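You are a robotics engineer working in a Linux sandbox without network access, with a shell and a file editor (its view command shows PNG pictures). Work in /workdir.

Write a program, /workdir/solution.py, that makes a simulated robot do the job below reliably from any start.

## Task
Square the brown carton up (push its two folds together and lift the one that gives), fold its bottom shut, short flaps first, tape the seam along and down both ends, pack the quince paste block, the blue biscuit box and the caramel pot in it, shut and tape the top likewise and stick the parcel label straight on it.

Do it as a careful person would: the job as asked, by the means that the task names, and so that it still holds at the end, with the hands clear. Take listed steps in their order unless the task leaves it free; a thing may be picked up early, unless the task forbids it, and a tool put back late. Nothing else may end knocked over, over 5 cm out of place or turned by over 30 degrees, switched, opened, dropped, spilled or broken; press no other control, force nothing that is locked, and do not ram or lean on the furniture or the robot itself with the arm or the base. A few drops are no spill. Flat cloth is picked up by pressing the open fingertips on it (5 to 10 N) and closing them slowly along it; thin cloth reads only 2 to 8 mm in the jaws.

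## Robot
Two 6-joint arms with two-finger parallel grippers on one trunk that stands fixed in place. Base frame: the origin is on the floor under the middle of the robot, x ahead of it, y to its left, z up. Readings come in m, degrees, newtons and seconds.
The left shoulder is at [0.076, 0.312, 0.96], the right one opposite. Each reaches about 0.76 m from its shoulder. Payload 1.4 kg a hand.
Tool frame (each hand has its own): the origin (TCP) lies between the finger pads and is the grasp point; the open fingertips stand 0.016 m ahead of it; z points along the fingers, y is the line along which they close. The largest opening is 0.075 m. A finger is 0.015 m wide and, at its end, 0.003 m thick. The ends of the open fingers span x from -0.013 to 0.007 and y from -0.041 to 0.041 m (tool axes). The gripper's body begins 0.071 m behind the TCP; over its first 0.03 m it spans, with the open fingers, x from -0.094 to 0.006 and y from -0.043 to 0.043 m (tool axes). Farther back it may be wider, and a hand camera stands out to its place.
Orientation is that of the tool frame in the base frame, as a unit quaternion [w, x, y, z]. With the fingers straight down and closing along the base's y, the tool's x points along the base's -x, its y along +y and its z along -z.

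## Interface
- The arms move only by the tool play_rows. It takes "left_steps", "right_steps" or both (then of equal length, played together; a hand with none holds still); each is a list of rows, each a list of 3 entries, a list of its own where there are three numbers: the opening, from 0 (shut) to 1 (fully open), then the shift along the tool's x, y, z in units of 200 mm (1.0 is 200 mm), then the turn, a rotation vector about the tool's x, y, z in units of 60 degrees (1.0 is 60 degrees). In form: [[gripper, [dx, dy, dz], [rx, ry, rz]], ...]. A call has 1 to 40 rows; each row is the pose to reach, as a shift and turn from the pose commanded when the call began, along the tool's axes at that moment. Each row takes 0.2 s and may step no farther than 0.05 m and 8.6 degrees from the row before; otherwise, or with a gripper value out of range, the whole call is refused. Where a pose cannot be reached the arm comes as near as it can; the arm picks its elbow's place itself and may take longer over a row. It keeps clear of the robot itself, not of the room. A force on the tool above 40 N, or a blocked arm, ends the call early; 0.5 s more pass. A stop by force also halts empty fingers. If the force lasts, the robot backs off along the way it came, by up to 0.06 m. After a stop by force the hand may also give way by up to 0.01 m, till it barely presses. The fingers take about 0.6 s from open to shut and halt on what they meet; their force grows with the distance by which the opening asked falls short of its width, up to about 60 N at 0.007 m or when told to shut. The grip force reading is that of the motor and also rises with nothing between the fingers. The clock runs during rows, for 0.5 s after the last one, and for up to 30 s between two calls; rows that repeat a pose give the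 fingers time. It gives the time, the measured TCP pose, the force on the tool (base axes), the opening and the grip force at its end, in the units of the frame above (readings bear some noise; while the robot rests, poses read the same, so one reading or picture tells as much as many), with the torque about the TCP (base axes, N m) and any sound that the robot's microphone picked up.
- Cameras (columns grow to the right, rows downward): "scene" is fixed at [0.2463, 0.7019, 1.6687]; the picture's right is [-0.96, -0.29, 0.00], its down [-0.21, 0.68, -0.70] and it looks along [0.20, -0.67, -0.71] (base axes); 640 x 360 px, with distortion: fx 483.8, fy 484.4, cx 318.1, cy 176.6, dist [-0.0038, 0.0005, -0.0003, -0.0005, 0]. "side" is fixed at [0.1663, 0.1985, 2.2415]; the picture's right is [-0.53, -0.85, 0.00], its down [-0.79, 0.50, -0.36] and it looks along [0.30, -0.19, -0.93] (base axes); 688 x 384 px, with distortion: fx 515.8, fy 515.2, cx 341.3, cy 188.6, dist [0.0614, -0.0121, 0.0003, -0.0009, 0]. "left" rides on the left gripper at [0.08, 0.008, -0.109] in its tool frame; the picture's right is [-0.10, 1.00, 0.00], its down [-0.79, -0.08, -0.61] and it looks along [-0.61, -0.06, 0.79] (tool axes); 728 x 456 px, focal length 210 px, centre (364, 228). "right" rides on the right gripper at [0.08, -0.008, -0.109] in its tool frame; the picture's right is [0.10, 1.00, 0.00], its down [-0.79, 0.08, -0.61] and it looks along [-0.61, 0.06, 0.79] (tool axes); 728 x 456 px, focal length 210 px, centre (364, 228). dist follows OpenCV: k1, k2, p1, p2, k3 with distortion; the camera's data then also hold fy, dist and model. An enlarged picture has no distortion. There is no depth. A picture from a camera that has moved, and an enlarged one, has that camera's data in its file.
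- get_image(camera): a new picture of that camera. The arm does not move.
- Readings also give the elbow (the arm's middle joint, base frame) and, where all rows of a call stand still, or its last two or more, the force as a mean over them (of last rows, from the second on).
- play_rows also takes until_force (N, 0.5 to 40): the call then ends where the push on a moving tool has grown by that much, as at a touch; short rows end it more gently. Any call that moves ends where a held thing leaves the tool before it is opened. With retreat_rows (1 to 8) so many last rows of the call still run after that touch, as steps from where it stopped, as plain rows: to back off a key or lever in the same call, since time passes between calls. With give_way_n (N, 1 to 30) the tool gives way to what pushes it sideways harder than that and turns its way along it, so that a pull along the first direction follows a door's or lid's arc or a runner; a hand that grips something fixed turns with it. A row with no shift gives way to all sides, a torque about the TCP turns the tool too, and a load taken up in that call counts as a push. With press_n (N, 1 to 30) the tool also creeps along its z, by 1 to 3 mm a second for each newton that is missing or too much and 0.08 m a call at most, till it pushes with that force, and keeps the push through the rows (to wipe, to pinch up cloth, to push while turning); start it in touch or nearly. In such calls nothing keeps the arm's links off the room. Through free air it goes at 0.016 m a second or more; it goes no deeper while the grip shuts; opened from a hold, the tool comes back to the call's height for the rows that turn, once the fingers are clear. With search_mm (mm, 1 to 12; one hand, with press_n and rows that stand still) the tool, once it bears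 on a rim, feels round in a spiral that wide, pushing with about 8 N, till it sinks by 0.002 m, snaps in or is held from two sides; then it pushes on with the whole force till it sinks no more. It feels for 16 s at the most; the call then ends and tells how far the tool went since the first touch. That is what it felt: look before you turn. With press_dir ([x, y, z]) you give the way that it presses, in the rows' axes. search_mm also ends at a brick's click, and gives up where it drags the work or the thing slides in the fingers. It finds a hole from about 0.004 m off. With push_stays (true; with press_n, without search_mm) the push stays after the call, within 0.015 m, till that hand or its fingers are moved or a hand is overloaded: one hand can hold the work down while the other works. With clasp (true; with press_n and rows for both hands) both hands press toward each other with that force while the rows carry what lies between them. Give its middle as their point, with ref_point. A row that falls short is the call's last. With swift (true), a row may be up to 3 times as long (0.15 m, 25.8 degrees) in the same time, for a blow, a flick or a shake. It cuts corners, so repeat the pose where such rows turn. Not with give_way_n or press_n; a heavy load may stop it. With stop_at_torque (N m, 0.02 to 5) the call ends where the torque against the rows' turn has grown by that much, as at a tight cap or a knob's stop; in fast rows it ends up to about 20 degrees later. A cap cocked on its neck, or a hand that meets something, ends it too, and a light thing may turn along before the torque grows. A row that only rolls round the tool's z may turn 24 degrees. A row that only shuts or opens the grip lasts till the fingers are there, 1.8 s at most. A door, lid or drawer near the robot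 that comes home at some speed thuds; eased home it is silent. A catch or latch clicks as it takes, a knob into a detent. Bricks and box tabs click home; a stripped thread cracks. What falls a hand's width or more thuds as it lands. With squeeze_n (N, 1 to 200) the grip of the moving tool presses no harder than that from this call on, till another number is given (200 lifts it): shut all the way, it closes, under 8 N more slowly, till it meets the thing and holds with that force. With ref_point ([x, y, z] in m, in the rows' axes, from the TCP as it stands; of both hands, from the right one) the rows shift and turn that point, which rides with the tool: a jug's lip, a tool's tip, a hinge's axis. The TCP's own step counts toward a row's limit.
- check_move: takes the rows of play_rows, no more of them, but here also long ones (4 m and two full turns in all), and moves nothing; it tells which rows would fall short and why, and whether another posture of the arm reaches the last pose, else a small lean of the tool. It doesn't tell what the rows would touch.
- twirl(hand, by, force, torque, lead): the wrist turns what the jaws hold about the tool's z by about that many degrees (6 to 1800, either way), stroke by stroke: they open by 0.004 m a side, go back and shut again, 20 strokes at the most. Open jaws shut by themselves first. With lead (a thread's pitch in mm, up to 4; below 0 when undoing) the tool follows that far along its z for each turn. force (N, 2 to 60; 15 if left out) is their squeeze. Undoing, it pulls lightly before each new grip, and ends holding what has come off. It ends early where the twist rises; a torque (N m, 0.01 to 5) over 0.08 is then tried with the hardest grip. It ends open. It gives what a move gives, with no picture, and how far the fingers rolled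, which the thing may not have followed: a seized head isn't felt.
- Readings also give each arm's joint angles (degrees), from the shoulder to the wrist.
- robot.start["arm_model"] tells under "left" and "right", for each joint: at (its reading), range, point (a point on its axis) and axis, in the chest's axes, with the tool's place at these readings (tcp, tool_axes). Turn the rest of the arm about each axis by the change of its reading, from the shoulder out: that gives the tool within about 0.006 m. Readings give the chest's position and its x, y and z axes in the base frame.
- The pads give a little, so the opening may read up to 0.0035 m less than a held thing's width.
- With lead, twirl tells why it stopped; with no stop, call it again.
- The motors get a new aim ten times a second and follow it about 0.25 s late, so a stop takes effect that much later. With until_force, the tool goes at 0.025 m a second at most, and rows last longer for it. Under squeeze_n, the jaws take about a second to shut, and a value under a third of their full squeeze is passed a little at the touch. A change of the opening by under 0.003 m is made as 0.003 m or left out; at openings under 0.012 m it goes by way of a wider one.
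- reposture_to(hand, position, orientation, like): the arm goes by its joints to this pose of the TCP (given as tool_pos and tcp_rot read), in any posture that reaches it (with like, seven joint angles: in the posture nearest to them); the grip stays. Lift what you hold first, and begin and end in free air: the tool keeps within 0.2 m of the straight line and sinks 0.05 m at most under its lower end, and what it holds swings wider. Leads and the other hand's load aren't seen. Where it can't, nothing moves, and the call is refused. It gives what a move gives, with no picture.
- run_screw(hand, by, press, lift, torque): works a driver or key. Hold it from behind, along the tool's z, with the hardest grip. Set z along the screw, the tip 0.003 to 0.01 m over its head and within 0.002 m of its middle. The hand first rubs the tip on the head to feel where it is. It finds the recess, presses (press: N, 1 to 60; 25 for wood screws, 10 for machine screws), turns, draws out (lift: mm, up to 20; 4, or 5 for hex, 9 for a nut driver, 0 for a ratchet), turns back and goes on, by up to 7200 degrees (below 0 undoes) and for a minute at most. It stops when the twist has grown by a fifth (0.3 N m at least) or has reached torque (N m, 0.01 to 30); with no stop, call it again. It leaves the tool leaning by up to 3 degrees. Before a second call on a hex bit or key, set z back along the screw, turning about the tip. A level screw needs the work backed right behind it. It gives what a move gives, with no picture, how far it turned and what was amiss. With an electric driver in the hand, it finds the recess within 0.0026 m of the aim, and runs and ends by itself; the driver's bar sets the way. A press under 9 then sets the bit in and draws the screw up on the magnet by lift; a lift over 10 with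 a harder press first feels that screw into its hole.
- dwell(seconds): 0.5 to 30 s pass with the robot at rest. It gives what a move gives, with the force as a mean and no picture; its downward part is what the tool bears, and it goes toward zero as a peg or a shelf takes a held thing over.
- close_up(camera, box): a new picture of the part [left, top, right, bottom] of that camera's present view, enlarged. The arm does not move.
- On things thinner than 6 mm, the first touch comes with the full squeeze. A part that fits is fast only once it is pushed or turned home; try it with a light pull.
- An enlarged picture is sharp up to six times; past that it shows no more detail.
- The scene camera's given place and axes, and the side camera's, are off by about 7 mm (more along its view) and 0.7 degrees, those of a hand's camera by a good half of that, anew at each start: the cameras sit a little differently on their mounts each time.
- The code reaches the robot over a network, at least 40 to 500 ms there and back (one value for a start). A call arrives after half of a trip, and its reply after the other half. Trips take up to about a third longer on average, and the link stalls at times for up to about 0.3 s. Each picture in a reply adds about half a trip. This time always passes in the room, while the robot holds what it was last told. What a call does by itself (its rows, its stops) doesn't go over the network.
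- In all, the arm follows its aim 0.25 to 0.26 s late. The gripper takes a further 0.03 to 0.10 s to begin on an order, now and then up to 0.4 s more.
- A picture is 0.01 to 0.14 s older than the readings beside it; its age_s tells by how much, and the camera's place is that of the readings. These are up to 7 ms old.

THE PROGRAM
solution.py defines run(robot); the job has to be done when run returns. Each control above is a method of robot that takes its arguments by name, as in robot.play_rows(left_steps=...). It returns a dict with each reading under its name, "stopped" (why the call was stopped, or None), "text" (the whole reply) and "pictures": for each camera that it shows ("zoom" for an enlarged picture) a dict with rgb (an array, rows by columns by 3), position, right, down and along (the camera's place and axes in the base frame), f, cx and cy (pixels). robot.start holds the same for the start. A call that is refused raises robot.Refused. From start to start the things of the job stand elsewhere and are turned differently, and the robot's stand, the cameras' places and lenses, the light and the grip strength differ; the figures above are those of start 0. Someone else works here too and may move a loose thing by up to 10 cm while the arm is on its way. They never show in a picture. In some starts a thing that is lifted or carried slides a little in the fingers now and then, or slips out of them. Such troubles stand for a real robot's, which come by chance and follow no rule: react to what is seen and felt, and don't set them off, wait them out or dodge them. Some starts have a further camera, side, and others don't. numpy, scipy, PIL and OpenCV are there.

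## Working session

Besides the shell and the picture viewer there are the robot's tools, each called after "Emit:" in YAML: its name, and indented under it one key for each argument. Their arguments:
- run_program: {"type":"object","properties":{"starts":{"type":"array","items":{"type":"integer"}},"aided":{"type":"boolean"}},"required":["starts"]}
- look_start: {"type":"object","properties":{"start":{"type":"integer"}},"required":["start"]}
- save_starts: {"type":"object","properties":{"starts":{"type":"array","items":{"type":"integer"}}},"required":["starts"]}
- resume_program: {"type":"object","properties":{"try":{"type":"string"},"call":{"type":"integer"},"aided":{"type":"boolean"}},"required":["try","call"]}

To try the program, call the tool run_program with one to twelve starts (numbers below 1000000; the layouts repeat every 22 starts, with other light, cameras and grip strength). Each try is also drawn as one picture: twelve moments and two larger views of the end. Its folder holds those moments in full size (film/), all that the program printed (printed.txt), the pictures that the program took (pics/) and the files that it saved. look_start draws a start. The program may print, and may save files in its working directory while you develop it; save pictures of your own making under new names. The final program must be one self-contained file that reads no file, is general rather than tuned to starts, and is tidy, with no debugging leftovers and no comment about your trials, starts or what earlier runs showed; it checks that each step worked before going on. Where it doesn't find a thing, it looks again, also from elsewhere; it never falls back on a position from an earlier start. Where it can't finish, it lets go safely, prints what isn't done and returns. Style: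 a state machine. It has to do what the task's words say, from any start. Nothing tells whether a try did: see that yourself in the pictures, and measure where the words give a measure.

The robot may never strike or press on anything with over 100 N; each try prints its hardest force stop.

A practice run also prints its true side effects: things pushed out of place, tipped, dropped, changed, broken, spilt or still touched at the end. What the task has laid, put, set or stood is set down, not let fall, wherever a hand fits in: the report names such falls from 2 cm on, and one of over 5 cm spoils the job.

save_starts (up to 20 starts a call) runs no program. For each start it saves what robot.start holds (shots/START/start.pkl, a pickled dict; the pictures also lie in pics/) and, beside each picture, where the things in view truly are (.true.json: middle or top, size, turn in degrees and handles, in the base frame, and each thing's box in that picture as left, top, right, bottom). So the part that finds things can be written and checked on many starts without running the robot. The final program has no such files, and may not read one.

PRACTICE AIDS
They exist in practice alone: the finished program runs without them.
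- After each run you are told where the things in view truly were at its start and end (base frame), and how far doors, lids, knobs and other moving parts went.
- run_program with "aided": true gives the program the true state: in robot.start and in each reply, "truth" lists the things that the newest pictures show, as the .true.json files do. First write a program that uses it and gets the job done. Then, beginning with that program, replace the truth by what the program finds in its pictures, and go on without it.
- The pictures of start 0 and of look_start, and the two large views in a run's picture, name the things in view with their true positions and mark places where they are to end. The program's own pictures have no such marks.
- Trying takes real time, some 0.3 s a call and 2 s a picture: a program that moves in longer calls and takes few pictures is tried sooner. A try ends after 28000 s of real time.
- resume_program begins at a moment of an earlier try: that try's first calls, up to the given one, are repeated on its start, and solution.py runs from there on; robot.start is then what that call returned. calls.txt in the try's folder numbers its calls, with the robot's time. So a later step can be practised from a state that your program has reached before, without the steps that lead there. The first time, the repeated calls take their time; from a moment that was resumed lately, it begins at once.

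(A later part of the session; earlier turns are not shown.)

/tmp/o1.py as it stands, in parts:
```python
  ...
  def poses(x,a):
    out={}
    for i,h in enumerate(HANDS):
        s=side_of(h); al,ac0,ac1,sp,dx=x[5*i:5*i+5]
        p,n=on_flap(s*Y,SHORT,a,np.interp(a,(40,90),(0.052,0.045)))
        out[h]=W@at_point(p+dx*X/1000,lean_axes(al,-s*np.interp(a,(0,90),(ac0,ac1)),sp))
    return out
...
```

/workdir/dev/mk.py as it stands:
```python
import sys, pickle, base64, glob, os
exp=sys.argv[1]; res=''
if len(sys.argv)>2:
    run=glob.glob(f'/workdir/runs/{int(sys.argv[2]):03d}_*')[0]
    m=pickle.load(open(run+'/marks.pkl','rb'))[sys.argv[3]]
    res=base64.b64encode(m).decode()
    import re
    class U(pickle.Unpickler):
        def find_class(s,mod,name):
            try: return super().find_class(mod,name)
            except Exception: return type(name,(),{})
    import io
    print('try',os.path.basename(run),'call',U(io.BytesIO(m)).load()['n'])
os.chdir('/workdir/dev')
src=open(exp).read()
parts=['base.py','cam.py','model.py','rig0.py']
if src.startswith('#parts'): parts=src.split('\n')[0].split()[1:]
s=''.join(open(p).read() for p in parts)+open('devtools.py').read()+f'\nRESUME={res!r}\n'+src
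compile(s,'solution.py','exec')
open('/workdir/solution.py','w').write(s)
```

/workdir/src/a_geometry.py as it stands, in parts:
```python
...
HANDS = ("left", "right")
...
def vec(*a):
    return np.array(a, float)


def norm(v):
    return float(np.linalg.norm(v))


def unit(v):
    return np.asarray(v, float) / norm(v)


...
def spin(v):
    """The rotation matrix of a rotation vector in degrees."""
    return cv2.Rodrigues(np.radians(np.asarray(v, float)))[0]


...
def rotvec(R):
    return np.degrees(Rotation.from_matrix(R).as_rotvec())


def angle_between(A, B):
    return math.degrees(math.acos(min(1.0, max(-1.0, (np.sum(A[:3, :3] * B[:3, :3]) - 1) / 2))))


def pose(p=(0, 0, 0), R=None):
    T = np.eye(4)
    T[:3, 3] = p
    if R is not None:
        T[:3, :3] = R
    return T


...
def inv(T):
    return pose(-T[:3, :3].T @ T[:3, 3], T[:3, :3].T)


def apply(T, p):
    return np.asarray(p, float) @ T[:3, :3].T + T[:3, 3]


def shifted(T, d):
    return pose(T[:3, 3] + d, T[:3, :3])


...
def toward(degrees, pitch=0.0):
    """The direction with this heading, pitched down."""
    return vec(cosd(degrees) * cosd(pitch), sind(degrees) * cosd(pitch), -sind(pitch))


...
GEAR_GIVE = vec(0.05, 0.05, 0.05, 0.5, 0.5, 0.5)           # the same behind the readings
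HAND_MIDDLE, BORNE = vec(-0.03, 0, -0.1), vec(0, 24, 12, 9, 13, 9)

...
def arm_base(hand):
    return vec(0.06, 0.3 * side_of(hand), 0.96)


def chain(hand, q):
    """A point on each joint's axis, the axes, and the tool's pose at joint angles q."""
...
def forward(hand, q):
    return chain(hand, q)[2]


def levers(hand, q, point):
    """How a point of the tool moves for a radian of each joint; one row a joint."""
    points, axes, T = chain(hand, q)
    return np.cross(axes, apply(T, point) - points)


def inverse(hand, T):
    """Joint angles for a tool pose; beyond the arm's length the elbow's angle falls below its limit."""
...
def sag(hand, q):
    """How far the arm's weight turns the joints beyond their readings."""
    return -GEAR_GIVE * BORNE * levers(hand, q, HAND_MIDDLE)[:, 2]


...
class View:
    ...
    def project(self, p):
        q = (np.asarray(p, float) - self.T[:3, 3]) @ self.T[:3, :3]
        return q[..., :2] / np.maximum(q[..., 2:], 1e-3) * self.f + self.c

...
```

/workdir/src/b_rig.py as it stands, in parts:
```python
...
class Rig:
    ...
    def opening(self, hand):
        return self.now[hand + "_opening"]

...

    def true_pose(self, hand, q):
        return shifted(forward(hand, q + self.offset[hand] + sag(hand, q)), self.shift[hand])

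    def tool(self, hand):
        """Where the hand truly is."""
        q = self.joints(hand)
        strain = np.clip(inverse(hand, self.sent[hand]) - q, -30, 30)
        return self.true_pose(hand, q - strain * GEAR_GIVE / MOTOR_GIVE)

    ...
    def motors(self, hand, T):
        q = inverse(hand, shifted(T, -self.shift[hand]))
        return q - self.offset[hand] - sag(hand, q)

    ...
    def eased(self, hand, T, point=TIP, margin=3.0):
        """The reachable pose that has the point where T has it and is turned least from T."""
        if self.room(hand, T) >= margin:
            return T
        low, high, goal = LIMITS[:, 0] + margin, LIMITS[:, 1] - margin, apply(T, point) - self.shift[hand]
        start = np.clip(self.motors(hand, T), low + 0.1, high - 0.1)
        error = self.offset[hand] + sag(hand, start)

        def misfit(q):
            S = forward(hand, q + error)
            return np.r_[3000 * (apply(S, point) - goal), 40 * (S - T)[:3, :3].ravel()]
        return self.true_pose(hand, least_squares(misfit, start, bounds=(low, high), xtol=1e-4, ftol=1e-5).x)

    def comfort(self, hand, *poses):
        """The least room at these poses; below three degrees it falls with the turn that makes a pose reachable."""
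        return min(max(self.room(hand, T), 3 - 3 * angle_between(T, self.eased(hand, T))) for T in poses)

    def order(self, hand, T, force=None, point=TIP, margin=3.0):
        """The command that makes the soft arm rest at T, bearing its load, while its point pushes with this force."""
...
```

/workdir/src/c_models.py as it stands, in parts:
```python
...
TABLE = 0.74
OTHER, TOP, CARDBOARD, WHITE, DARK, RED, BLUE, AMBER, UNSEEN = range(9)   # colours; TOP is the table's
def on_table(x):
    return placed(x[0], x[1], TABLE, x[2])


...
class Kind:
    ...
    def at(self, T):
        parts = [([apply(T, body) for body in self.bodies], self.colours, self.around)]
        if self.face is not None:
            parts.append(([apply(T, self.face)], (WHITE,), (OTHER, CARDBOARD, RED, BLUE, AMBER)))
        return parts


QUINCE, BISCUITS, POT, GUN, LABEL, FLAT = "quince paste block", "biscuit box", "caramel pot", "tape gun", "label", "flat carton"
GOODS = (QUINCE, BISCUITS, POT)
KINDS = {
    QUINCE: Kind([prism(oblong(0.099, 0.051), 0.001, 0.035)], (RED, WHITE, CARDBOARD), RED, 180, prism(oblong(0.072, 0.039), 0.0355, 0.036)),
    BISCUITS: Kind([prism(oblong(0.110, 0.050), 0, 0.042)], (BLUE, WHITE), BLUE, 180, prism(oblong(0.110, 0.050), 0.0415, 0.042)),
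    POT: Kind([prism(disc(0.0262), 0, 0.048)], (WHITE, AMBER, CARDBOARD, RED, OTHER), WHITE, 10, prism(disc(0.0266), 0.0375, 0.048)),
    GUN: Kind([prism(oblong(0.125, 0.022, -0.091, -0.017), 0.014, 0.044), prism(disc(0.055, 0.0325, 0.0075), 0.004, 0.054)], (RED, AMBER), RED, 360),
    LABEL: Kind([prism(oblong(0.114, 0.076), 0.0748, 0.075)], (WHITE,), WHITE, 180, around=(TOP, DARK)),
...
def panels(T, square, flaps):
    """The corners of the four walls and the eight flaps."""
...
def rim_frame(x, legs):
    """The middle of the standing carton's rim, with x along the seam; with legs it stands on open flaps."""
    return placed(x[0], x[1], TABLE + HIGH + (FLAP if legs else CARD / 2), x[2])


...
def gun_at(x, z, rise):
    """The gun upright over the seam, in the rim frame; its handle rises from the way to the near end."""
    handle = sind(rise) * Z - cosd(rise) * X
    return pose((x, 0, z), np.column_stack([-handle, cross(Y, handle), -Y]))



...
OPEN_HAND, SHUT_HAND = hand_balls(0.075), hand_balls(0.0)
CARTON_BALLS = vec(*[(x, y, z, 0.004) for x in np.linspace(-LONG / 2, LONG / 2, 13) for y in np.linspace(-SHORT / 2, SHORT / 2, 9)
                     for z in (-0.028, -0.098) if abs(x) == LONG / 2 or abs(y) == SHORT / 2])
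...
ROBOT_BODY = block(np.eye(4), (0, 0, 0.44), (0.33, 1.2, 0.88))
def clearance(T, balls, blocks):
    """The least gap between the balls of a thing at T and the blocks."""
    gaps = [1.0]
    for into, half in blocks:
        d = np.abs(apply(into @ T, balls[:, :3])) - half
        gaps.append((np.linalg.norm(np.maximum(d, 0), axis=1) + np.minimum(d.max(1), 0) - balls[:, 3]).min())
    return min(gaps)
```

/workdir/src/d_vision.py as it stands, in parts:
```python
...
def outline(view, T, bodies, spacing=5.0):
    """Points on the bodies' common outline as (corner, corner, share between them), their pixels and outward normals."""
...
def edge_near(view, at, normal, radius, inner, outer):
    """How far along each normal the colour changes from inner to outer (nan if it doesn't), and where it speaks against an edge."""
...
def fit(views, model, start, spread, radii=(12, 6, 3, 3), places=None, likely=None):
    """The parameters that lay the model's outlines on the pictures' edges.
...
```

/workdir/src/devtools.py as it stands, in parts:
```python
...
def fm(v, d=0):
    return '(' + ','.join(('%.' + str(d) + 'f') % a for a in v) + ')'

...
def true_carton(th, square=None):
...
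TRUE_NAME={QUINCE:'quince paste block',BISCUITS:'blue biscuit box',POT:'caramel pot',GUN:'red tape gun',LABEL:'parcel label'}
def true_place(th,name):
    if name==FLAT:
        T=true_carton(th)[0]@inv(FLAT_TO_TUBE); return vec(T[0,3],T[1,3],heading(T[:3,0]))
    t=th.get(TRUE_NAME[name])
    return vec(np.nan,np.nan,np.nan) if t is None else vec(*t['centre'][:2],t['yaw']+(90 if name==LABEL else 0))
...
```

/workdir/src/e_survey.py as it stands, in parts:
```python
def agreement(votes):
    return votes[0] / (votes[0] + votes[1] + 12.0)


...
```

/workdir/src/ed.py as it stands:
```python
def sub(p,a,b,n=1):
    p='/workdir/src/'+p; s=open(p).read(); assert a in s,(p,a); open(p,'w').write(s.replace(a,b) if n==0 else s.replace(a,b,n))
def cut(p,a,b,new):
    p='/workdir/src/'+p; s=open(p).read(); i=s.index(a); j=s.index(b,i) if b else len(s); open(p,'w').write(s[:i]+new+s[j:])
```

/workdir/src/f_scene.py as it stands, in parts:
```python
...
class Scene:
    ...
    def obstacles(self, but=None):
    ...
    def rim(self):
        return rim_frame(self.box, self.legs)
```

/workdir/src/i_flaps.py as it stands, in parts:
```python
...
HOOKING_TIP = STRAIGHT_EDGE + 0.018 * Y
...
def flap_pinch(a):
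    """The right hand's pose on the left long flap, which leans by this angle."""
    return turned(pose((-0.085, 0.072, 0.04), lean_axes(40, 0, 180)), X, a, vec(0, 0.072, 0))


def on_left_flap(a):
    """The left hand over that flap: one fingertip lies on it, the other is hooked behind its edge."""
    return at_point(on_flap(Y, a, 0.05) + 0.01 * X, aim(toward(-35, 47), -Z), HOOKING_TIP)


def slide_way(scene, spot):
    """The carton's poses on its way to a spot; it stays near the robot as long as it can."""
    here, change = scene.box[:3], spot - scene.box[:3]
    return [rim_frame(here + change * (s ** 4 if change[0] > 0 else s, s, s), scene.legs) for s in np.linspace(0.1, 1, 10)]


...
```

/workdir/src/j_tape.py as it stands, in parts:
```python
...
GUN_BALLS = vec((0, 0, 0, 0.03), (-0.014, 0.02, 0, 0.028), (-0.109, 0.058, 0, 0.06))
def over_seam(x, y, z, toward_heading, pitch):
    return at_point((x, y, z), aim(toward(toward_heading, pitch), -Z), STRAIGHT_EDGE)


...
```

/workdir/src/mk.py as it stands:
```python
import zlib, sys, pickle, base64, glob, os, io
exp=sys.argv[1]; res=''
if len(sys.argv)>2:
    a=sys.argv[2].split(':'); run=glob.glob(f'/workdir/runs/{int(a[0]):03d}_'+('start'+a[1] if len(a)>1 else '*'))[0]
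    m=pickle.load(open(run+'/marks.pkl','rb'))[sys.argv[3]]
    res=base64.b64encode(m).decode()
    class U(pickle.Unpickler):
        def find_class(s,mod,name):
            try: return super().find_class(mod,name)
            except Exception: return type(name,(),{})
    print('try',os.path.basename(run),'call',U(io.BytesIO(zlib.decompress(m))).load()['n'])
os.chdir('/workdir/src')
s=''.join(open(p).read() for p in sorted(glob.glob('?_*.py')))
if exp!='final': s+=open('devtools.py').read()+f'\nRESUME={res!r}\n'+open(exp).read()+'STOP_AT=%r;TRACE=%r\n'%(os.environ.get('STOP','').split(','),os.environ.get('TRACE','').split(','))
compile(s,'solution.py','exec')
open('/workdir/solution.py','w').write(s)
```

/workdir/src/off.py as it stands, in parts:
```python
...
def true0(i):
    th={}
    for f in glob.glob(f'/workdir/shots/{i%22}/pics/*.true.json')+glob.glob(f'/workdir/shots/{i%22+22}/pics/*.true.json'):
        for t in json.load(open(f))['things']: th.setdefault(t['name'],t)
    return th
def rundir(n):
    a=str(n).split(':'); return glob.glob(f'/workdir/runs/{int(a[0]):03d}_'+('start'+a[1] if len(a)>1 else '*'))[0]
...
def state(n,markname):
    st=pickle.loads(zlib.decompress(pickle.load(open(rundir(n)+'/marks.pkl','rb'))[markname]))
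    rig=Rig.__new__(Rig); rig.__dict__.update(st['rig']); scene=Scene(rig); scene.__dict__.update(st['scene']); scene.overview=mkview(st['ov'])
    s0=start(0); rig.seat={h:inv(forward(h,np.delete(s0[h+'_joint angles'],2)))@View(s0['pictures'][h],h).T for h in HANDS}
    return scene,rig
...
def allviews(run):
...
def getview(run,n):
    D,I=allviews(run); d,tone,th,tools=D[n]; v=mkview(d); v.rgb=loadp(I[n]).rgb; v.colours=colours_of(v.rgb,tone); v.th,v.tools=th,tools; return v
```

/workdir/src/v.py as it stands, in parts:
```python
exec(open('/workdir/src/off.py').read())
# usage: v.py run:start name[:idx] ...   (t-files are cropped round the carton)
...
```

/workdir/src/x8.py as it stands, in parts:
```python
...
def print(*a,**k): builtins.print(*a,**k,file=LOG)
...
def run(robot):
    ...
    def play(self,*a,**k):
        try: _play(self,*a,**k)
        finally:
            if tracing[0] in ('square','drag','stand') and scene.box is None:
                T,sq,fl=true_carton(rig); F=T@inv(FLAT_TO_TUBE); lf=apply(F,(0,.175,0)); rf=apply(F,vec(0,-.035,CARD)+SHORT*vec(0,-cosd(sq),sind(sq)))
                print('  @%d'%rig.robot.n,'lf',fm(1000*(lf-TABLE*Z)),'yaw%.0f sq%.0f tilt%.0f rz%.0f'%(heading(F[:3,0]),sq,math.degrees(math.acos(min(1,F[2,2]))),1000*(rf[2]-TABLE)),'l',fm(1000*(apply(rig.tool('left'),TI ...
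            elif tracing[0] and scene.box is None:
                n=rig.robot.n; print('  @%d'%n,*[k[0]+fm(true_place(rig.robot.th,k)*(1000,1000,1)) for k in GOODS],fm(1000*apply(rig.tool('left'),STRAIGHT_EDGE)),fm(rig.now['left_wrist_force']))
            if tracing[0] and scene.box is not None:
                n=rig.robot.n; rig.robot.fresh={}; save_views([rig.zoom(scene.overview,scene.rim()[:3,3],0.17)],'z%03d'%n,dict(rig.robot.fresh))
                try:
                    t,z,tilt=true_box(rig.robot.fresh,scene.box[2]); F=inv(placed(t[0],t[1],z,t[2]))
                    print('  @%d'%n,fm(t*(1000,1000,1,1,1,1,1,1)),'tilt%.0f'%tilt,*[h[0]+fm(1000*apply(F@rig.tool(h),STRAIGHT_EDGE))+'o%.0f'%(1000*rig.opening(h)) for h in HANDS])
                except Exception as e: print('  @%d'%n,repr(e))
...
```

```bash
cd /workdir/src; cat > /tmp/poses.py <<'E'
exec(open('/workdir/src/off.py').read())
from multiprocessing import Pool
def one(run):
  D,I=allviews(run); mk=[k for k in pickle.load(open(rundir(run)+'/marks.pkl','rb'))][0]; scene,rig=state(run,mk); th=dict(true0(int(run[3:]))); out=[]
  for n in D:
    th.update(D[n][2]); h=D[n][0]['camera']
    if h not in HANDS: continue
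    if any(o[0]==h and np.abs(o[2]-D[n][0]['joints']).max()<4 for o in out): continue
    v=getview(run,n); T0=v.T; fresh=D[n][2]
    things=[p for k in (*GOODS,LABEL) if TRUE_NAME[k] in fresh and abs(th[TRUE_NAME[k]]['centre'][2]-(.815 if k==LABEL else TABLE+KINDS[k].size[2]/2))<.002 for p in KINDS[k].at(on_table(true_place(th,k)))]
    try:
        C,sq,fl=true_carton(fresh); things+=[(panels(C,sq,{**true_carton(th)[2],**fl}),(CARDBOARD,),(TOP,))]
    except Exception: pass
    if not things: continue
    P=lambda x:pose(T0[:3,3]+x[:3]/1000,spin(x[3:])@T0[:3,:3])
    x,votes=fit([v],lambda x:things,np.zeros(6),(40,40,40,3,3,3),(20,12,6,3,3),lambda x:[P(x)])
    if agreement(votes.sum(0))<.8: continue
    J=[]
    for b,i,o in things:
        pts=outline(v,P(x),b)
        if pts:
            c=np.concatenate(b); ok=np.abs(edge_near(v,pts[3],pts[4],3,i,o)[0])<1.5; p=(c[pts[0]]+pts[2][:,None]*(c[pts[1]]-c[pts[0]]))[ok]
            def pr(x): v.T=P(x); return (v.project(p)*pts[4][ok]).sum(1)
            J.append(np.column_stack([(pr(x+.01*e)-pr(x))/.01 for e in np.eye(6)]))
    J=np.concatenate(J); cov=np.linalg.inv(J.T@J/4+1e-4*np.eye(6))+np.diag([1,1,1,.03,.03,.03])
    out.append((h,n,v.joints,rig.motors(h,D[n][3][h]),v.seat,P(x),np.linalg.cholesky(np.linalg.inv(cov)).T))
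  return run,out
R=dict(Pool(4).map(one,['90:7','90:19','90:11','90:16','90:18','89:6','89:15','90:17']))
pickle.dump(R,open('/tmp/poses.pkl','wb')); print({k:len(v) for k,v in R.items()})
E
nproc; time python3 /tmp/poses.py
cat > /tmp/km.py <<'E'
exec(open('/workdir/src/off.py').read())
R=pickle.load(open('/tmp/poses.pkl','rb'))
def fk(h,q,L):
    pts,ax,T=chain(h,q); rad=unit(pts[1]-pts[0]); 
    return shifted(T,(L[:3]+L[3]*rad+L[4]*unit(pts[2]-pts[1])+L[5]*unit(pts[3]-pts[2])+L[6]*unit(pts[4]-pts[3])+L[7]*ax[1])/1000)
def fitm(obs,free):
    sp=np.r_[[5]*6,[3,3,5,.5,.5,.5],[1e-3]*8,[1e-4]*6,[1e-4]*6].astype(float)
    for k in free: sp[12+k]=40 if k<8 else 5
    def res(y):
        x=y*sp; r=[]
        for h,n,q,qe,seat,T,Wt in obs:
            S=fk(h,qe+x[:6]+sag(h,qe)*(1+x[26:32])+x[20:26]*(q-vec(0,10,90,70,90,0))/100,x[12:20])@seat@pose(x[6:9]/1000,spin(x[9:12]))
            r.append(Wt@np.r_[1000*(S-T)[:3,3],np.degrees(cv2.Rodrigues(S[:3,:3]@T[:3,:3].T)[0].ravel())])
        return np.r_[np.concatenate(r),y]
    s=least_squares(res,np.zeros(len(sp)),loss='soft_l1',f_scale=1.5,ftol=1e-3); return s.cost,s.x*sp
if __name__=='__main__':
  for run,h in (('90:7','right'),('90:19','right'),('90:19','left')):
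    obs=[o for o in R[run] if o[0]==h]; print(run,h,len(obs))
    for free in ((0,1,2),(1,2,3),(2,5),(4,5),(0,1,2,3,4,5,6,7),(0,1,2,8,9,10,11,12,13),(0,1,2,15,16,17,18,19)):
        c,x=fitm(obs,free); print('  %.0f'%c,fm(x[:6],1),dict(zip(free,np.round(x[12:][list(free)],1).tolist())))
E
time python3 /tmp/km.py
```

```text
2
{'90:7': 53, '90:19': 49, '90:11': 58, '90:16': 59, '90:18': 44, '89:6': 57, '89:15': 56, '90:17': 39}
90:7 right 19
  623 (1.3,-0.1,5.3,-15.3,1.6,1.0) {0: -27.0, 1: -3.5, 2: 27.1}
  692 (1.3,1.0,7.0,-17.8,1.2,0.9) {1: 0.1, 2: 34.7, 3: -20.9}
  696 (1.4,0.3,8.2,-18.4,1.3,1.1) {2: 32.3, 5: -17.7}
  718 (1.7,-0.9,4.8,-14.1,1.4,1.3) {4: 12.3, 5: -23.4}
  621 (1.3,-0.0,4.8,-14.8,1.5,0.9) {0: -25.7, 1: -4.1, 2: 22.4, 3: -3.7, 4: 3.3, 5: 0.5, 6: -0.2, 7: 1.2}
  591 (1.4,-2.8,5.3,-13.1,1.6,1.1) {0: -19.9, 1: -3.7, 2: 14.9, 8: 1.1, 9: 5.3, 10: 2.9, 11: 1.2, 12: 0.0, 13: -0.4}
  611 (1.4,-2.8,5.8,-15.4,1.6,1.0) {0: -23.9, 1: -3.3, 2: 24.2, 15: 3.9, 16: 3.1, 17: -0.3, 18: -0.1, 19: -7.4}
90:19 right 23
  547 (0.7,1.0,0.9,-7.7,-1.0,-2.2) {0: -19.7, 1: -6.2, 2: 20.6}
  585 (0.9,2.2,-0.7,-7.3,-1.2,-2.1) {1: -2.5, 2: 16.4, 3: -19.2}
  618 (0.8,1.1,0.9,-7.5,-1.2,-2.4) {2: 13.3, 5: -11.8}
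  627 (0.7,0.0,0.5,-6.1,-1.2,-2.4) {4: 4.0, 5: -11.4}
  515 (0.7,1.9,-0.3,-7.4,-1.2,-2.2) {0: -12.3, 1: -5.6, 2: 27.5, 3: -27.2, 4: 5.2, 5: 10.6, 6: 11.2, 7: -0.4}
  469 (0.5,-2.6,2.0,-6.1,-1.4,-2.7) {0: -12.7, 1: -5.4, 2: 12.5, 8: 0.4, 9: 6.4, 10: 3.1, 11: 2.0, 12: -0.8, 13: 0.3}
  489 (0.4,-4.4,4.8,-6.2,-1.4,-2.7) {0: -15.9, 1: -5.1, 2: 9.4, 15: 7.1, 16: -22.5, 17: -0.9, 18: 1.1, 19: -16.6}
90:19 left 26
  422 (-0.6,-0.5,-0.7,5.5,-0.5,-2.2) {0: 16.2, 1: -4.6, 2: -6.2}
  500 (-1.0,-1.2,-0.8,6.5,-0.4,-2.6) {1: -3.6, 2: 1.7, 3: 16.2}
  578 (-0.7,-0.1,-2.4,6.7,-0.6,-2.3) {2: 3.1, 5: 9.5}
  551 (-0.6,-0.4,-2.0,6.5,-0.5,-2.3) {4: 7.8, 5: 7.3}
  417 (-0.5,-0.6,-0.6,5.4,-0.5,-2.2) {0: 14.5, 1: -4.2, 2: -9.3, 3: 3.2, 4: 1.2, 5: -1.1, 6: -5.0, 7: 0.8}
  380 (-0.4,1.1,-0.9,4.4,-0.2,-2.1) {0: 12.0, 1: -3.3, 2: -1.8, 8: -0.4, 9: -2.8, 10: -0.7, 11: 0.5, 12: 2.7, 13: 0.1}
  357 (-0.5,2.3,-2.3,4.0,-0.3,-2.1) {0: 12.0, 1: -2.2, 2: 5.5, 15: -3.5, 16: 8.9, 17: 2.8, 18: -3.1, 19: 0.4}
real	0m14.280s
user	0m25.275s
sys	0m2.475s

real	0m28.358s
user	0m28.457s
sys	0m0.052s
```

```bash
cd /workdir/src; python3 - <<'E'
s=open('/tmp/poses.py').read()
s=s.replace("T0=v.T;","early=n<int(re.sub(r'\\D','',mk)); tool=rig.true_pose(h,v.joints) if early else D[n][3][h]; T0=tool@rig.mount[h]@v.seat;").replace("rig.motors(h,D[n][3][h])","rig.motors(h,tool)")
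open('/tmp/poses.py','w').write(s)
E
python3 /tmp/poses.py; python3 /tmp/km.py
```

```text
{'90:7': 56, '90:19': 49, '90:11': 58, '90:16': 59, '90:18': 44, '89:6': 57, '89:15': 56, '90:17': 39}
90:7 right 22
  149 (0.7,-1.2,1.5,-9.6,1.3,0.4) {0: -31.1, 1: -4.3, 2: 6.1}
  276 (1.0,-0.1,1.4,-10.5,1.1,0.6) {1: 0.7, 2: 1.8, 3: -27.5}
  295 (1.1,-1.2,3.6,-11.5,1.1,0.7) {2: 4.3, 5: -20.6}
  276 (1.1,-1.3,4.2,-12.1,1.2,0.7) {4: 10.0, 5: -22.6}
  120 (0.7,-1.3,1.3,-9.3,1.3,0.4) {0: -28.0, 1: -5.0, 2: -0.5, 3: -5.2, 4: 10.0, 5: -0.3, 6: 4.9, 7: 1.6}
  133 (0.6,-1.8,1.5,-9.0,1.3,0.3) {0: -28.8, 1: -2.4, 2: 2.8, 8: 0.0, 9: 2.1, 10: 1.5, 11: 1.4, 12: 0.1, 13: -0.2}
  138 (0.7,-2.6,4.0,-9.9,1.3,0.4) {0: -28.5, 1: -3.7, 2: 4.6, 15: 2.1, 16: -12.2, 17: 1.9, 18: -0.1, 19: -5.2}
90:19 right 23
  45 (-0.5,-0.7,0.2,-4.3,-1.5,-2.5) {0: -16.5, 1: 0.0, 2: 2.9}
  116 (-0.3,-0.5,0.1,-4.5,-1.6,-2.3) {1: 1.5, 2: -0.7, 3: -14.0}
  144 (-0.0,-0.9,0.9,-4.7,-1.5,-2.1) {2: -0.9, 5: -9.2}
  144 (-0.0,-0.8,1.0,-4.9,-1.5,-2.1) {4: 0.1, 5: -9.2}
  41 (-0.5,-0.6,0.1,-4.4,-1.5,-2.5) {0: -14.9, 1: 0.5, 2: 3.3, 3: -2.6, 4: 2.0, 5: -0.7, 6: 2.4, 7: -0.7}
  40 (-0.5,-0.8,0.3,-4.3,-1.4,-2.5) {0: -16.0, 1: 0.9, 2: 1.7, 8: -0.1, 9: 0.4, 10: 0.2, 11: 0.4, 12: 0.4, 13: -0.2}
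  40 (-0.5,-1.1,0.1,-4.2,-1.4,-2.5) {0: -15.8, 1: 0.6, 2: 1.0, 15: 0.5, 16: 0.9, 17: -0.5, 18: -0.9, 19: 1.3}
90:19 left 26
  121 (-0.2,-0.3,0.1,3.7,-0.2,-1.5) {0: 15.8, 1: -2.3, 2: 0.8}
  214 (-0.6,-0.6,-0.7,4.8,-0.2,-2.0) {1: -2.4, 2: 7.6, 3: 11.8}
  267 (-0.4,0.3,-1.6,4.7,-0.2,-1.8) {2: 11.0, 5: 7.1}
  278 (-0.4,-0.2,-1.9,5.5,-0.3,-1.8) {4: 4.1, 5: 7.6}
  117 (-0.3,-0.1,-0.1,3.8,-0.2,-1.6) {0: 17.2, 1: -2.6, 2: 2.0, 3: -2.3, 4: -1.1, 5: -0.1, 6: 2.7, 7: -0.8}
  110 (-0.2,-0.6,0.5,3.4,-0.0,-1.5) {0: 16.8, 1: -3.1, 2: -0.8, 8: 0.2, 9: 0.5, 10: 0.1, 11: 0.4, 12: 1.4, 13: -0.1}
  105 (-0.2,-0.7,0.2,3.9,-0.1,-1.5) {0: 16.0, 1: -2.8, 2: -3.4, 15: 0.7, 16: -0.4, 17: -1.0, 18: -2.5, 19: 0.2}
```

```bash
cd /workdir/src; cat > /tmp/k2.py <<'E'
__name__='x'; exec(open('/tmp/km.py').read())
for run in R:
  for h in HANDS:
    obs=[o for o in R[run] if o[0]==h]; c,x=fitm([o for o in obs if o[2][2]>55],(0,1,2)); out=[]
    for _,n,q,qe,seat,T,Wt in sorted(obs,key=lambda o:o[2][2]):
        if q[2]>56: continue
        S=fk(h,qe+x[:6]+sag(h,qe),x[12:20])@seat@pose(x[6:9]/1000,spin(x[9:12])); pts=chain(h,q)[0]; u=unit(pts[3]-pts[1])
        e=np.r_[1000*(T-S)[:3,3],rotvec(T[:3,:3]@S[:3,:3].T)]; A=Wt.T@Wt; d=np.linalg.solve(A+np.diag([1e-3]*3+[6]*3),A@e)
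        out.append('%.0f:%+.0f'%(q[2],d[:3]@u))
    print(run,h[0],'%.0f'%c,'shift %+.0f'%x[12],*out)
E
python3 /tmp/k2.py
```

```text
90:7 l 39 shift +3 27:+0 28:+1 30:-1 30:-2 31:-2 34:-0 35:+0 37:-0 39:+0 47:+2 47:+2 49:+0
90:7 r 73 shift -33 29:+5 29:+17 36:+15 48:+4
90:19 l 76 shift +18 28:-13 30:-11 41:-0 48:+2 52:-2
90:19 r 26 shift -17 26:+6 47:+2
90:11 l 70 shift +4 26:+0 26:-2 28:+0 28:-3 28:+1 29:+2 35:+2 37:+3 39:-0 40:-2 42:+1 48:+4 50:+2 54:+3 55:+0 56:-4
90:11 r 39 shift -5 29:-1 48:+4 49:+0 52:-2 53:-4
90:16 l 50 shift +13 27:-9 27:-9 28:-8 28:-3 28:-7 30:-5 30:-8 32:-6 32:-4 34:-7 38:-0 39:-5 39:-2 47:+2 49:-1 50:-1 56:-4
90:16 r 64 shift +17 38:-7 48:-1 55:-2
90:18 l 38 shift -2 27:-6 27:-2 28:+0 29:-1 31:-0 36:-1 42:-1 47:+0 51:-1 54:-4 54:-1
90:18 r 26 shift +3 48:+0 54:+0
89:6 l 34 shift -4 27:+5 27:+1 27:-2 28:-1 29:-2 31:+1 36:+1 41:-0 49:-0 50:-0
89:6 r 50 shift +11 26:-9 49:+3
89:15 l 37 shift +9 22:-6 24:-7 26:-3 26:-5 27:-5 29:-3 29:-1 29:-2 29:-3 30:-2 33:-1 38:-3 43:-1 48:+0 53:-1
89:15 r 46 shift +8 32:-7 50:+1 54:-3 56:+0
90:17 l 43 shift -1 25:-4 26:+4 31:+5 49:+1
90:17 r 43 shift +6 48:-1 54:+1
```

```bash
cd /workdir/src; cat > /tmp/e.py <<'E'
from ed import *
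sub('b_rig.py','''    def true_pose(self, hand, q):
        return shifted(forward(hand, q + self.offset[hand] + sag(hand, q)), self.shift[hand])
''','''    def hand_at(self, hand, true_angles):
        points, _, T = chain(hand, true_angles)
        arm, shift = points[3] - points[1], self.shift[hand]
        return shifted(T, shift - np.interp(norm(arm), STRETCHED, FADING) * (shift @ unit(arm)) * unit(arm))

    def true_pose(self, hand, q):
        return self.hand_at(hand, q + self.offset[hand] + sag(hand, q))
''')
sub('b_rig.py','''        q = inverse(hand, shifted(T, -self.shift[hand]))
        return q -''','''        T = shifted(T, -self.shift[hand])
        q = inverse(hand, T)
        if q[2] < 50:
            points, _, S = chain(hand, q)
            arm = points[3] - points[1] + (T - S)[:3, 3]
            lost = FADING * (self.shift[hand] @ unit(arm))
            q = inverse(hand, shifted(T, np.interp(norm(arm), STRETCHED - lost, lost) * unit(arm)))
        return q -''')
sub('b_rig.py',"apply(T, point) - self.shift[hand]\n","apply(T, point)\n")
sub('b_rig.py',"S = forward(hand, q + error)","S = self.hand_at(hand, q + error)")
sub('a_geometry.py','''HAND_MIDDLE, BORNE''','''STRETCHED, FADING = vec(0.493, 0.515), vec(0, 0.6)         # an arm's shift along itself fades as it stretches to these lengths
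HAND_MIDDLE, BORNE''')
E
PYTHONPATH=. python3 /tmp/e.py; cat l_label.py; sed -n '/MARK second_flap4/,$p' ../runs/090_start18/log.txt | head -14 | cut -c1-250; for s in 16 19; do sed -n '/MARK label/,$p' ../runs/090_start$s/log.txt | cut -c1-250; done; grep -A5 'MARK second_flap' ../runs/090_start18/log.txt | head -6
```

```text
# ================================================================ the label
# In the label's own frame, whose x runs from the end that overhangs the feeder to the other.

LABEL_ON_TOP = pose((0, 0.025, CARD / 2))
PINCHING_HAND = hand_balls(0.035)


def label_pinch(swing, pitch, camera):
    """The hand with one finger over the label's end and one under it."""
    return at_point((-0.041, 0, 0), aim(toward(swing, pitch), camera * toward(swing + 90)))


def on_feeder(scene):
    place = scene.places[LABEL]
    return placed(place[0], place[1], TABLE + 0.075, wrap(place[2], 180))


def label_grasp(scene, W):
    """The best way to bring the label to the carton at W, as (hand, swing, pitch, camera's side)."""
    rig, L, ways = scene.rig, on_feeder(scene), []
    carton = [block(W, (0, 0, -HIGH / 2), (LONG + 2 * CARD, SHORT + 2 * CARD, HIGH + CARD))]
    for hand, swing, pitch, camera in itertools.product(HANDS, range(-40, 41, 10), (10, 20, 30, 40), (1, -1)):
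        P = L @ label_pinch(swing, pitch, camera)
        room = min(rig.room(hand, T) for T in (P, W @ LABEL_ON_TOP @ label_pinch(swing, 15, camera)))
        if room > 0:
            gap = min(clearance(P @ pose(-back * Z), PINCHING_HAND, carton + [TABLE_TOP]) for back in (0, 0.02, 0.04))
            ways.append((min(room, 1000 * gap - 5, 12 - abs(swing) / 8 - pitch / 10), hand, swing, pitch, camera))
    if not ways:
        raise Trouble("the label is out of reach")
    return max(ways)[1:]


def stick_label(scene):
    """One hand draws the label off its feeder and lays it on the carton; the other presses it down."""
    rig, W = scene.rig, scene.rim() @ LABEL_ON_TOP
    hand, swing, pitch, camera = label_grasp(scene, scene.rim())
    other, L, G = HANDS[hand == "left"], on_feeder(scene), label_pinch(swing, pitch, camera)

    def holding(frame, x, z, pitch=pitch):
        return rig.eased(hand, frame @ shifted(label_pinch(swing, pitch, camera), vec(x, 0, z)))

    def pressing(x, z, force=0.0, y=0.0):
        return rig.order(other, W @ over_seam(x, y, z, -70 * side_of(other), 55), -force * Z, STRAIGHT_EDGE)
    before = L @ G @ pose(-0.04 * Z)
    rig.travel({hand: 0.035}, **{hand: [rig.eased(hand, shifted(before, up * Z)) for up in (0.14, 0.07)]})
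    scene.confirm(LABEL, hand)
    rig.move(hand, before, step=0.02)
    rig.settle(**{hand: before})
    rig.move(hand, L @ G, step=0.01)
    rig.settle(**{hand: L @ G})
    rig.jaws(20, **{hand: 0})
    rig.move(hand, holding(L, -0.004, 0.012), holding(L, -0.02, 0.045), holding(L, -0.04, 0.135), step=0.012, carrying=True)
    rig.move(hand, holding(W, 0.012, 0.11, 10), holding(W, 0.012, 0.07, 10), carrying=True)
    rig.settle(**{hand: holding(W, 0.012, 0.07, 10)})
    if refine([rig.zoom(scene.overview, L[:3, 3], 0.12)], LABEL, scene.places[LABEL])[1] > 0.6:
        raise Trouble("the label is still on its feeder")
    rig.move(hand, holding(W, 0.008, 0.035, 10), holding(W, 0, 0.012, 15), step=0.006)
    rig.settle(**{hand: holding(W, 0, 0.012, 15)})
    rig.travel({other: 0.03}, **{other: [pressing(0.026, 0.1), pressing(0.026, 0.03)]})
    rig.settle(**{other: pressing(0.026, 0.03)})
    rig.move(other, pressing(0.026, 0), pressing(0.026, 0, 8), step=0.008)
    rig.jaws(**{hand: 0.012})
    rig.move(hand, holding(W, -0.02, 0.012, 15), holding(W, -0.05, 0.018, 15), holding(W, -0.06, 0.1, 15), step=0.008)
    scene.home(hand)
    rig.move(other, pressing(0.026, 0.012), *[pressing(x, z, force, y) for x, y in ((-0.028, 0), (-0.028, 0.022), (0.026, 0.022), (0.026, -0.022), (-0.028, -0.022))
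                                              for z, force in ((0.014, 0), (0, 8), (0.014, 0))], pressing(0, 0.08), step=0.01)


def label_on_top(scene, views):
    """By how much the label is askew on the carton, or None if it isn't seen there."""
    W, sheet = scene.rim() @ LABEL_ON_TOP, KINDS[LABEL].bodies[0]
    x, votes = fit(views, lambda x: [([apply(W @ placed(x[0], x[1], -0.075, x[2]), sheet)], (WHITE,), (CARDBOARD, AMBER, OTHER))],
                   np.zeros(3), (0.02, 0.02, 15), (20, 12, 6, 3))
    print('   label', fm(x * (1000, 1000, 1), 1), '%.2f' % agreement(votes[0]))
    return abs(x[2]) if agreement(votes[0]) > 0.6 else None
MARK second_flap442 t683
   spot (0.42,-0.04,10.00) 6.5
   confirm (-0,-0,0) 0.96
   [451 play_rows] right hand out of reach, approached as far as the arm can: row 14 (row 14: the arm would meet the robot's body; short by 0.004 m and 4.0 degrees)

   at trouble L p(332,271,1067) e(1,-2,0) 0.7d F(0,-1,1) o35.7 | R p(324,-4,873) e(-0,0,0) 0.0d F(1,3,7) o2.7
 T: sq89.5 bb=90 bt=49 fb=90 ft=36 lb=90 lt=86 rb=90 rt=87 p(425,-31,792) x(-0.00,0.00,1.00) y(-0.98,-0.21,-0.00)
second_flap: the right hand can't get there
   box (414,-45,20,90,49,87,14,86) e (-4,-2,0,-0,0,-3,1,-0)  a0.97
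   goods c(-60,-3,-72)y11 t0 b(24,0,-76)y0 t3 q(24,0,-37)y0 t3
MARK second_flap462 t712
   spot (0.42,-0.04,10.00) 6.5
   confirm (-1,-0,1) 0.95
   [471 play_rows] right hand out of reach, approached as far as the arm can: row 15 (row 15: the arm would meet the robot's body; short by 0.004 m and 5.0 degrees)
MARK label520 t1030
   confirm label (1,-0,-0)
   [542 play_rows] right hand out of reach, approached as far as the arm can: row 2 (row 2: the arm would meet the other arm; short by 0.019 m and 4.0 degrees)

   at trouble L p(511,-152,869) e(27,-33,72) 13.3d F(-2,2,9) o29.9 | R p(418,-164,953) e(0,0,0) 0.0d F(-0,-2,1) o12.5
 T: sq90.0 bb=90 bt=90 fb=90 ft=90 lb=90 lt=90 rt=90 p(490,-179,792) x(0.00,0.00,1.00) y(-0.99,0.17,0.00)
label: the right hand can't get there
   label (1.0,-0.6,-0.3) 0.91
   box (490,-179,-9,90,90,90,90,90) e (-5,2,-0,-0,-1,-9,-5,-8)  a0.96
   true label (0,23,3) yaw-1 tilt 0 (1,4)
The job is done.
MARK label473 t912
   confirm label (0,-1,-0)
   [497 play_rows] right hand out of reach, approached as far as the arm can: row 1 (row 1: the arm would meet the other arm; short by 0.005 m and 1.0 degrees)

   at trouble L p(526,-168,872) e(33,-36,80) 14.8d F(-0,1,8) o30.0 | R p(412,-165,955) e(-0,-0,-0) 0.0d F(-0,0,-2) o12.5
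 T: sq89.8 bb=90 bt=90 fb=90 ft=90 lb=90 lt=90 rt=90 p(496,-185,792) x(-0.00,0.00,1.00) y(-0.98,0.19,-0.00)
label: the right hand can't get there
   label (0.2,-1.9,-0.3) 0.91
   box (496,-186,-11,90,90,90,90,90) e (-3,-4,-0,-0,0,-2,-2,-0)  a0.97
   true label (1,22,2) yaw0 tilt 0 (2,2)
The job is done.
MARK second_flap190 t303
   spot (0.43,-0.18,-10.00) 10.0
   confirm (-0,-0,0) 0.94
slid (0,2,1)
   box (439,-185,-12,91,48,87,51,87) e (-3,-2,0,0,1,-1,2,-1)  a0.97
MARK tape214 t350
```

```bash
cd /workdir/src; cat > /tmp/a.py <<'E'
exec(open('/workdir/src/off.py').read())
scene,rig=state('90:18','second_flap442'); blocks=scene.obstacles(GUN)
for az in range(4,38,4):
    x=vec(*(arm_base("right") + .445 * toward(az))[:2], az -26); W=rim_frame(x,False)
    print(az,fm(x*(1000,1000,1)),'left',round(rig.comfort("left", W @ on_left_flap(90))),round(rig.comfort('left',W @ over_seam(-0.055, 0, 0, -12, 50))),round(rig.comfort('left',W @ over_seam(0, .058, 0, -55, 32))),'gun gap %.0f'%(1000*clearance(W @ gun_at(0.14, -0.045, 80), GUN_BALLS, blocks)),'way %.0f'%(1000*min(clearance(T, CARTON_BALLS, blocks) for T in slide_way(scene, x))),
      'body',[round(1000*clearance(W@flap_pinch(a),SHUT_HAND,[ROBOT_BODY])) for a in (0,42)],round(1000*clearance(rig.order('right',W@flap_pinch(42),-8*Z),SHUT_HAND,[ROBOT_BODY])))
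for r,m in (('90:7','tape243'),('90:11',None),('90:16',None),('90:19',None)):
    for m in [k for k in pickle.load(open(rundir(r)+'/marks.pkl','rb')) if k.startswith('tape')][-3:][:2] if r!='90:7' else ['tape243','tape571']:
        scene,rig=state(r,m); W=scene.rim(); T=W@on_left_flap(90); E=rig.eased('left',T,HOOKING_TIP)
        print(r,m,fm(rig.motors('left',E)),'turn %.0f'%angle_between(T,E),fm(rig.motors('left',rig.order('left',T,-14*Z,HOOKING_TIP))))
E
python3 /tmp/a.py
```

```text
4 (504,-269,-22) left -42 -22 3 gun gap 137 way 41 body [152, 130] 91
8 (501,-238,-18) left -20 -6 30 gun gap 97 way 31 body [139, 120] 82
12 (495,-207,-14) left 0 12 47 gun gap 58 way 20 body [125, 109] 72
16 (488,-177,-10) left 24 29 61 gun gap 21 way 5 body [110, 97] 61
20 (478,-148,-6) left 40 41 69 gun gap -13 way 6 body [94, 84] 49
24 (467,-119,-2) left 53 51 67 gun gap -28 way 17 body [78, 70] 36
28 (453,-91,2) left 64 59 57 gun gap -28 way 33 body [61, 55] 22
32 (437,-64,6) left 73 58 48 gun gap -13 way 37 body [45, 40] 8
36 (420,-38,10) left 68 56 39 gun gap 17 way 48 body [30, 24] -7
90:7 tape243 (54,52,49,35,98,7) turn 0 (54,58,53,47,96,8)
90:7 tape571 (49,59,51,25,96,6) turn 0 (49,66,55,38,95,7)
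90:11 tape196 (54,47,58,30,95,6) turn 0 (54,53,62,43,94,7)
90:11 tape459 (49,59,51,25,93,3) turn 0 (49,66,55,37,92,4)
90:16 tape191 (56,65,28,34,91,-1) turn 6 (56,72,32,49,90,0)
90:16 tape450 (50,58,53,22,94,3) turn 0 (50,65,57,34,92,4)
90:19 tape146 (55,19,101,15,108,21) turn 0 (55,24,105,26,104,22)
90:19 tape401 (50,61,47,24,93,4) turn 0 (50,68,51,37,91,5)
```

```bash
cd /workdir/src; python3 - <<'E'
s=open('x8.py').read()
s=s.replace("+'o%.0f'%(1000*rig.opening(h)) for h in HANDS])","+'o%.0f'%(1000*rig.opening(h)) for h in HANDS],fm(rig.now['left_wrist_force']))")
open('x8.py','w').write(s)
E
STOP=tape TRACE=first_flaps,second_flap,split python3 mk.py x8.py 90:7 first_flaps154
```

```text
try 090_start7 call 154
```

Emit:
resume_program:
  try: "090_start7"
  call: 154
  aided: true

```text
start 7: the program ran to its end; ended at 454 s after 235 calls; force stops 0; side effects: none; picture: runs/091_start7/film.png
truly, at the start (base frame, m): brown carton middle [0.415, -0.142, 0.742], turned -82.0 degrees; quince paste block middle [0.509, 0.036, 0.758], turned -140.0 degrees; brown carton inside top [0.371, -0.148, 0.813], turned -82.0 degrees; blue biscuit box middle [0.568, 0.183, 0.761], turned -59.0 degrees; caramel pot middle [0.398, 0.159, 0.764], turned 95.0 degrees; parcel label middle [0.699, 0.11, 0.815], turned -101.0 degrees; brown carton left bottom flap middle [0.329, -0.118, 0.748], turned to 0.0 degrees (shut 90.0, open 0.0); brown carton front bottom flap middle [0.33, -0.153, 0.742], turned to 0.0 degrees (shut 90.0, open 0.0); brown carton left wall middle [0.411, -0.107, 0.748], turned to 2.0 degrees (shut 90.0, open 0.0); brown carton back bottom flap middle [0.348, -0.292, 0.751], turned to 0.0 degrees (shut 90.0, open 0.0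); brown carton back wall middle [0.434, -0.28, 0.751], turned to 178.0 degrees (shut 90.0, open 0.0); brown carton left top flap middle [0.492, -0.096, 0.748], turned to 0.0 degrees (shut 90.0, open 0.0); brown carton front top flap middle [0.501, -0.13, 0.742], turned to 0.0 degrees (shut 90.0, open 0.0); brown carton back top flap middle [0.52, -0.269, 0.751], turned to 0.0 degrees (shut 90.0, open 0.0)
truly, at the end (base frame, m): brown carton middle [0.457, -0.118, 0.861], turned 168.0 degrees; quince paste block middle [0.537, 0.244, 0.758], turned 0.0 degrees; blue biscuit box middle [0.534, 0.333, 0.761], turned 0.0 degrees; caramel pot middle [0.343, 0.333, 0.764], turned -129.0 degrees; parcel label middle [0.699, 0.11, 0.815], turned -101.0 degrees; brown carton back bottom flap middle [0.431, -0.232, 0.936], turned to 48.5 degrees (shut 90.0, open 0.0); brown carton right bottom flap middle [0.371, -0.174, 0.91], turned to 87.1 degrees (shut 90.0, open 0.0); brown carton back wall middle [0.425, -0.258, 0.861], turned to 90.7 degrees (shut 90.0, open 0.0); brown carton front bottom flap middle [0.451, -0.145, 0.934], turned to 51.2 degrees (shut 90.0, open 0.0); brown carton right wall middle [0.336, -0.166, 0.861], turned to 89.3 degrees (shut 90.0, open 0.0); brown carton left bottom flap middle [0.51, -0.203, 0.91], turned to 87.3 degrees (shut 90.0, open 0.0); brown carton back top flap middle [0.425, -0.257, 0.775], turned to 1.5 degrees (shut 90.0, open 0.0); brown carton left wall middle [0.545, -0.211, 0.861], turned to 89.3 degrees (shut 90.0, open 0.0); brown carton right top flap middle [0.336, -0.166, 0.779], turned to 0.0 degrees (shut 90.0, open 0.0); brown carton left top flap middle [0.545, -0.211, 0.779], turned to 1.0 degrees (shut 90.0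, open 0.0); brown carton front top flap middle [0.456, -0.118, 0.775], turned to 0.4 degrees (shut 90.0, open 0.0)
truly, parts that move: brown carton left bottom flap turns from 90 (shut) to 0 (open) degrees: 0 at the start, 0 to 117.8 on the way, 87.3 at the end; brown carton front bottom flap turns from 90 (shut) to 0 (open) degrees: 0 at the start, -1.3 to 90.3 on the way, 51.2 at the end; brown carton left wall turns from 90 (shut) to 0 (open) degrees: 2 at the start, 2 to 135 on the way, 89.3 at the end; brown carton back bottom flap turns from 90 (shut) to 0 (open) degrees: 0 at the start, -12 to 90.3 on the way, 48.5 at the end; brown carton back wall turns from 90 (shut) to 0 (open) degrees: 178 at the start, 45 to 178 on the way, 90.7 at the end; brown carton left top flap turns from 90 (shut) to 0 (open) degrees: 0 at the start, 0 to 4.4 on the way, 1 at the end; brown carton front top flap turns from 90 (shut) to 0 (open) degrees: 0 at the start, -0.4 to 4.6 on the way, 0.4 at the end; brown carton back top flap turns from 90 (shut) to 0 (open) degrees: 0 at the start, -2.5 to 11.5 on the way, 1.5 at the end
first_flaps place first_flaps second_flap
[]
```

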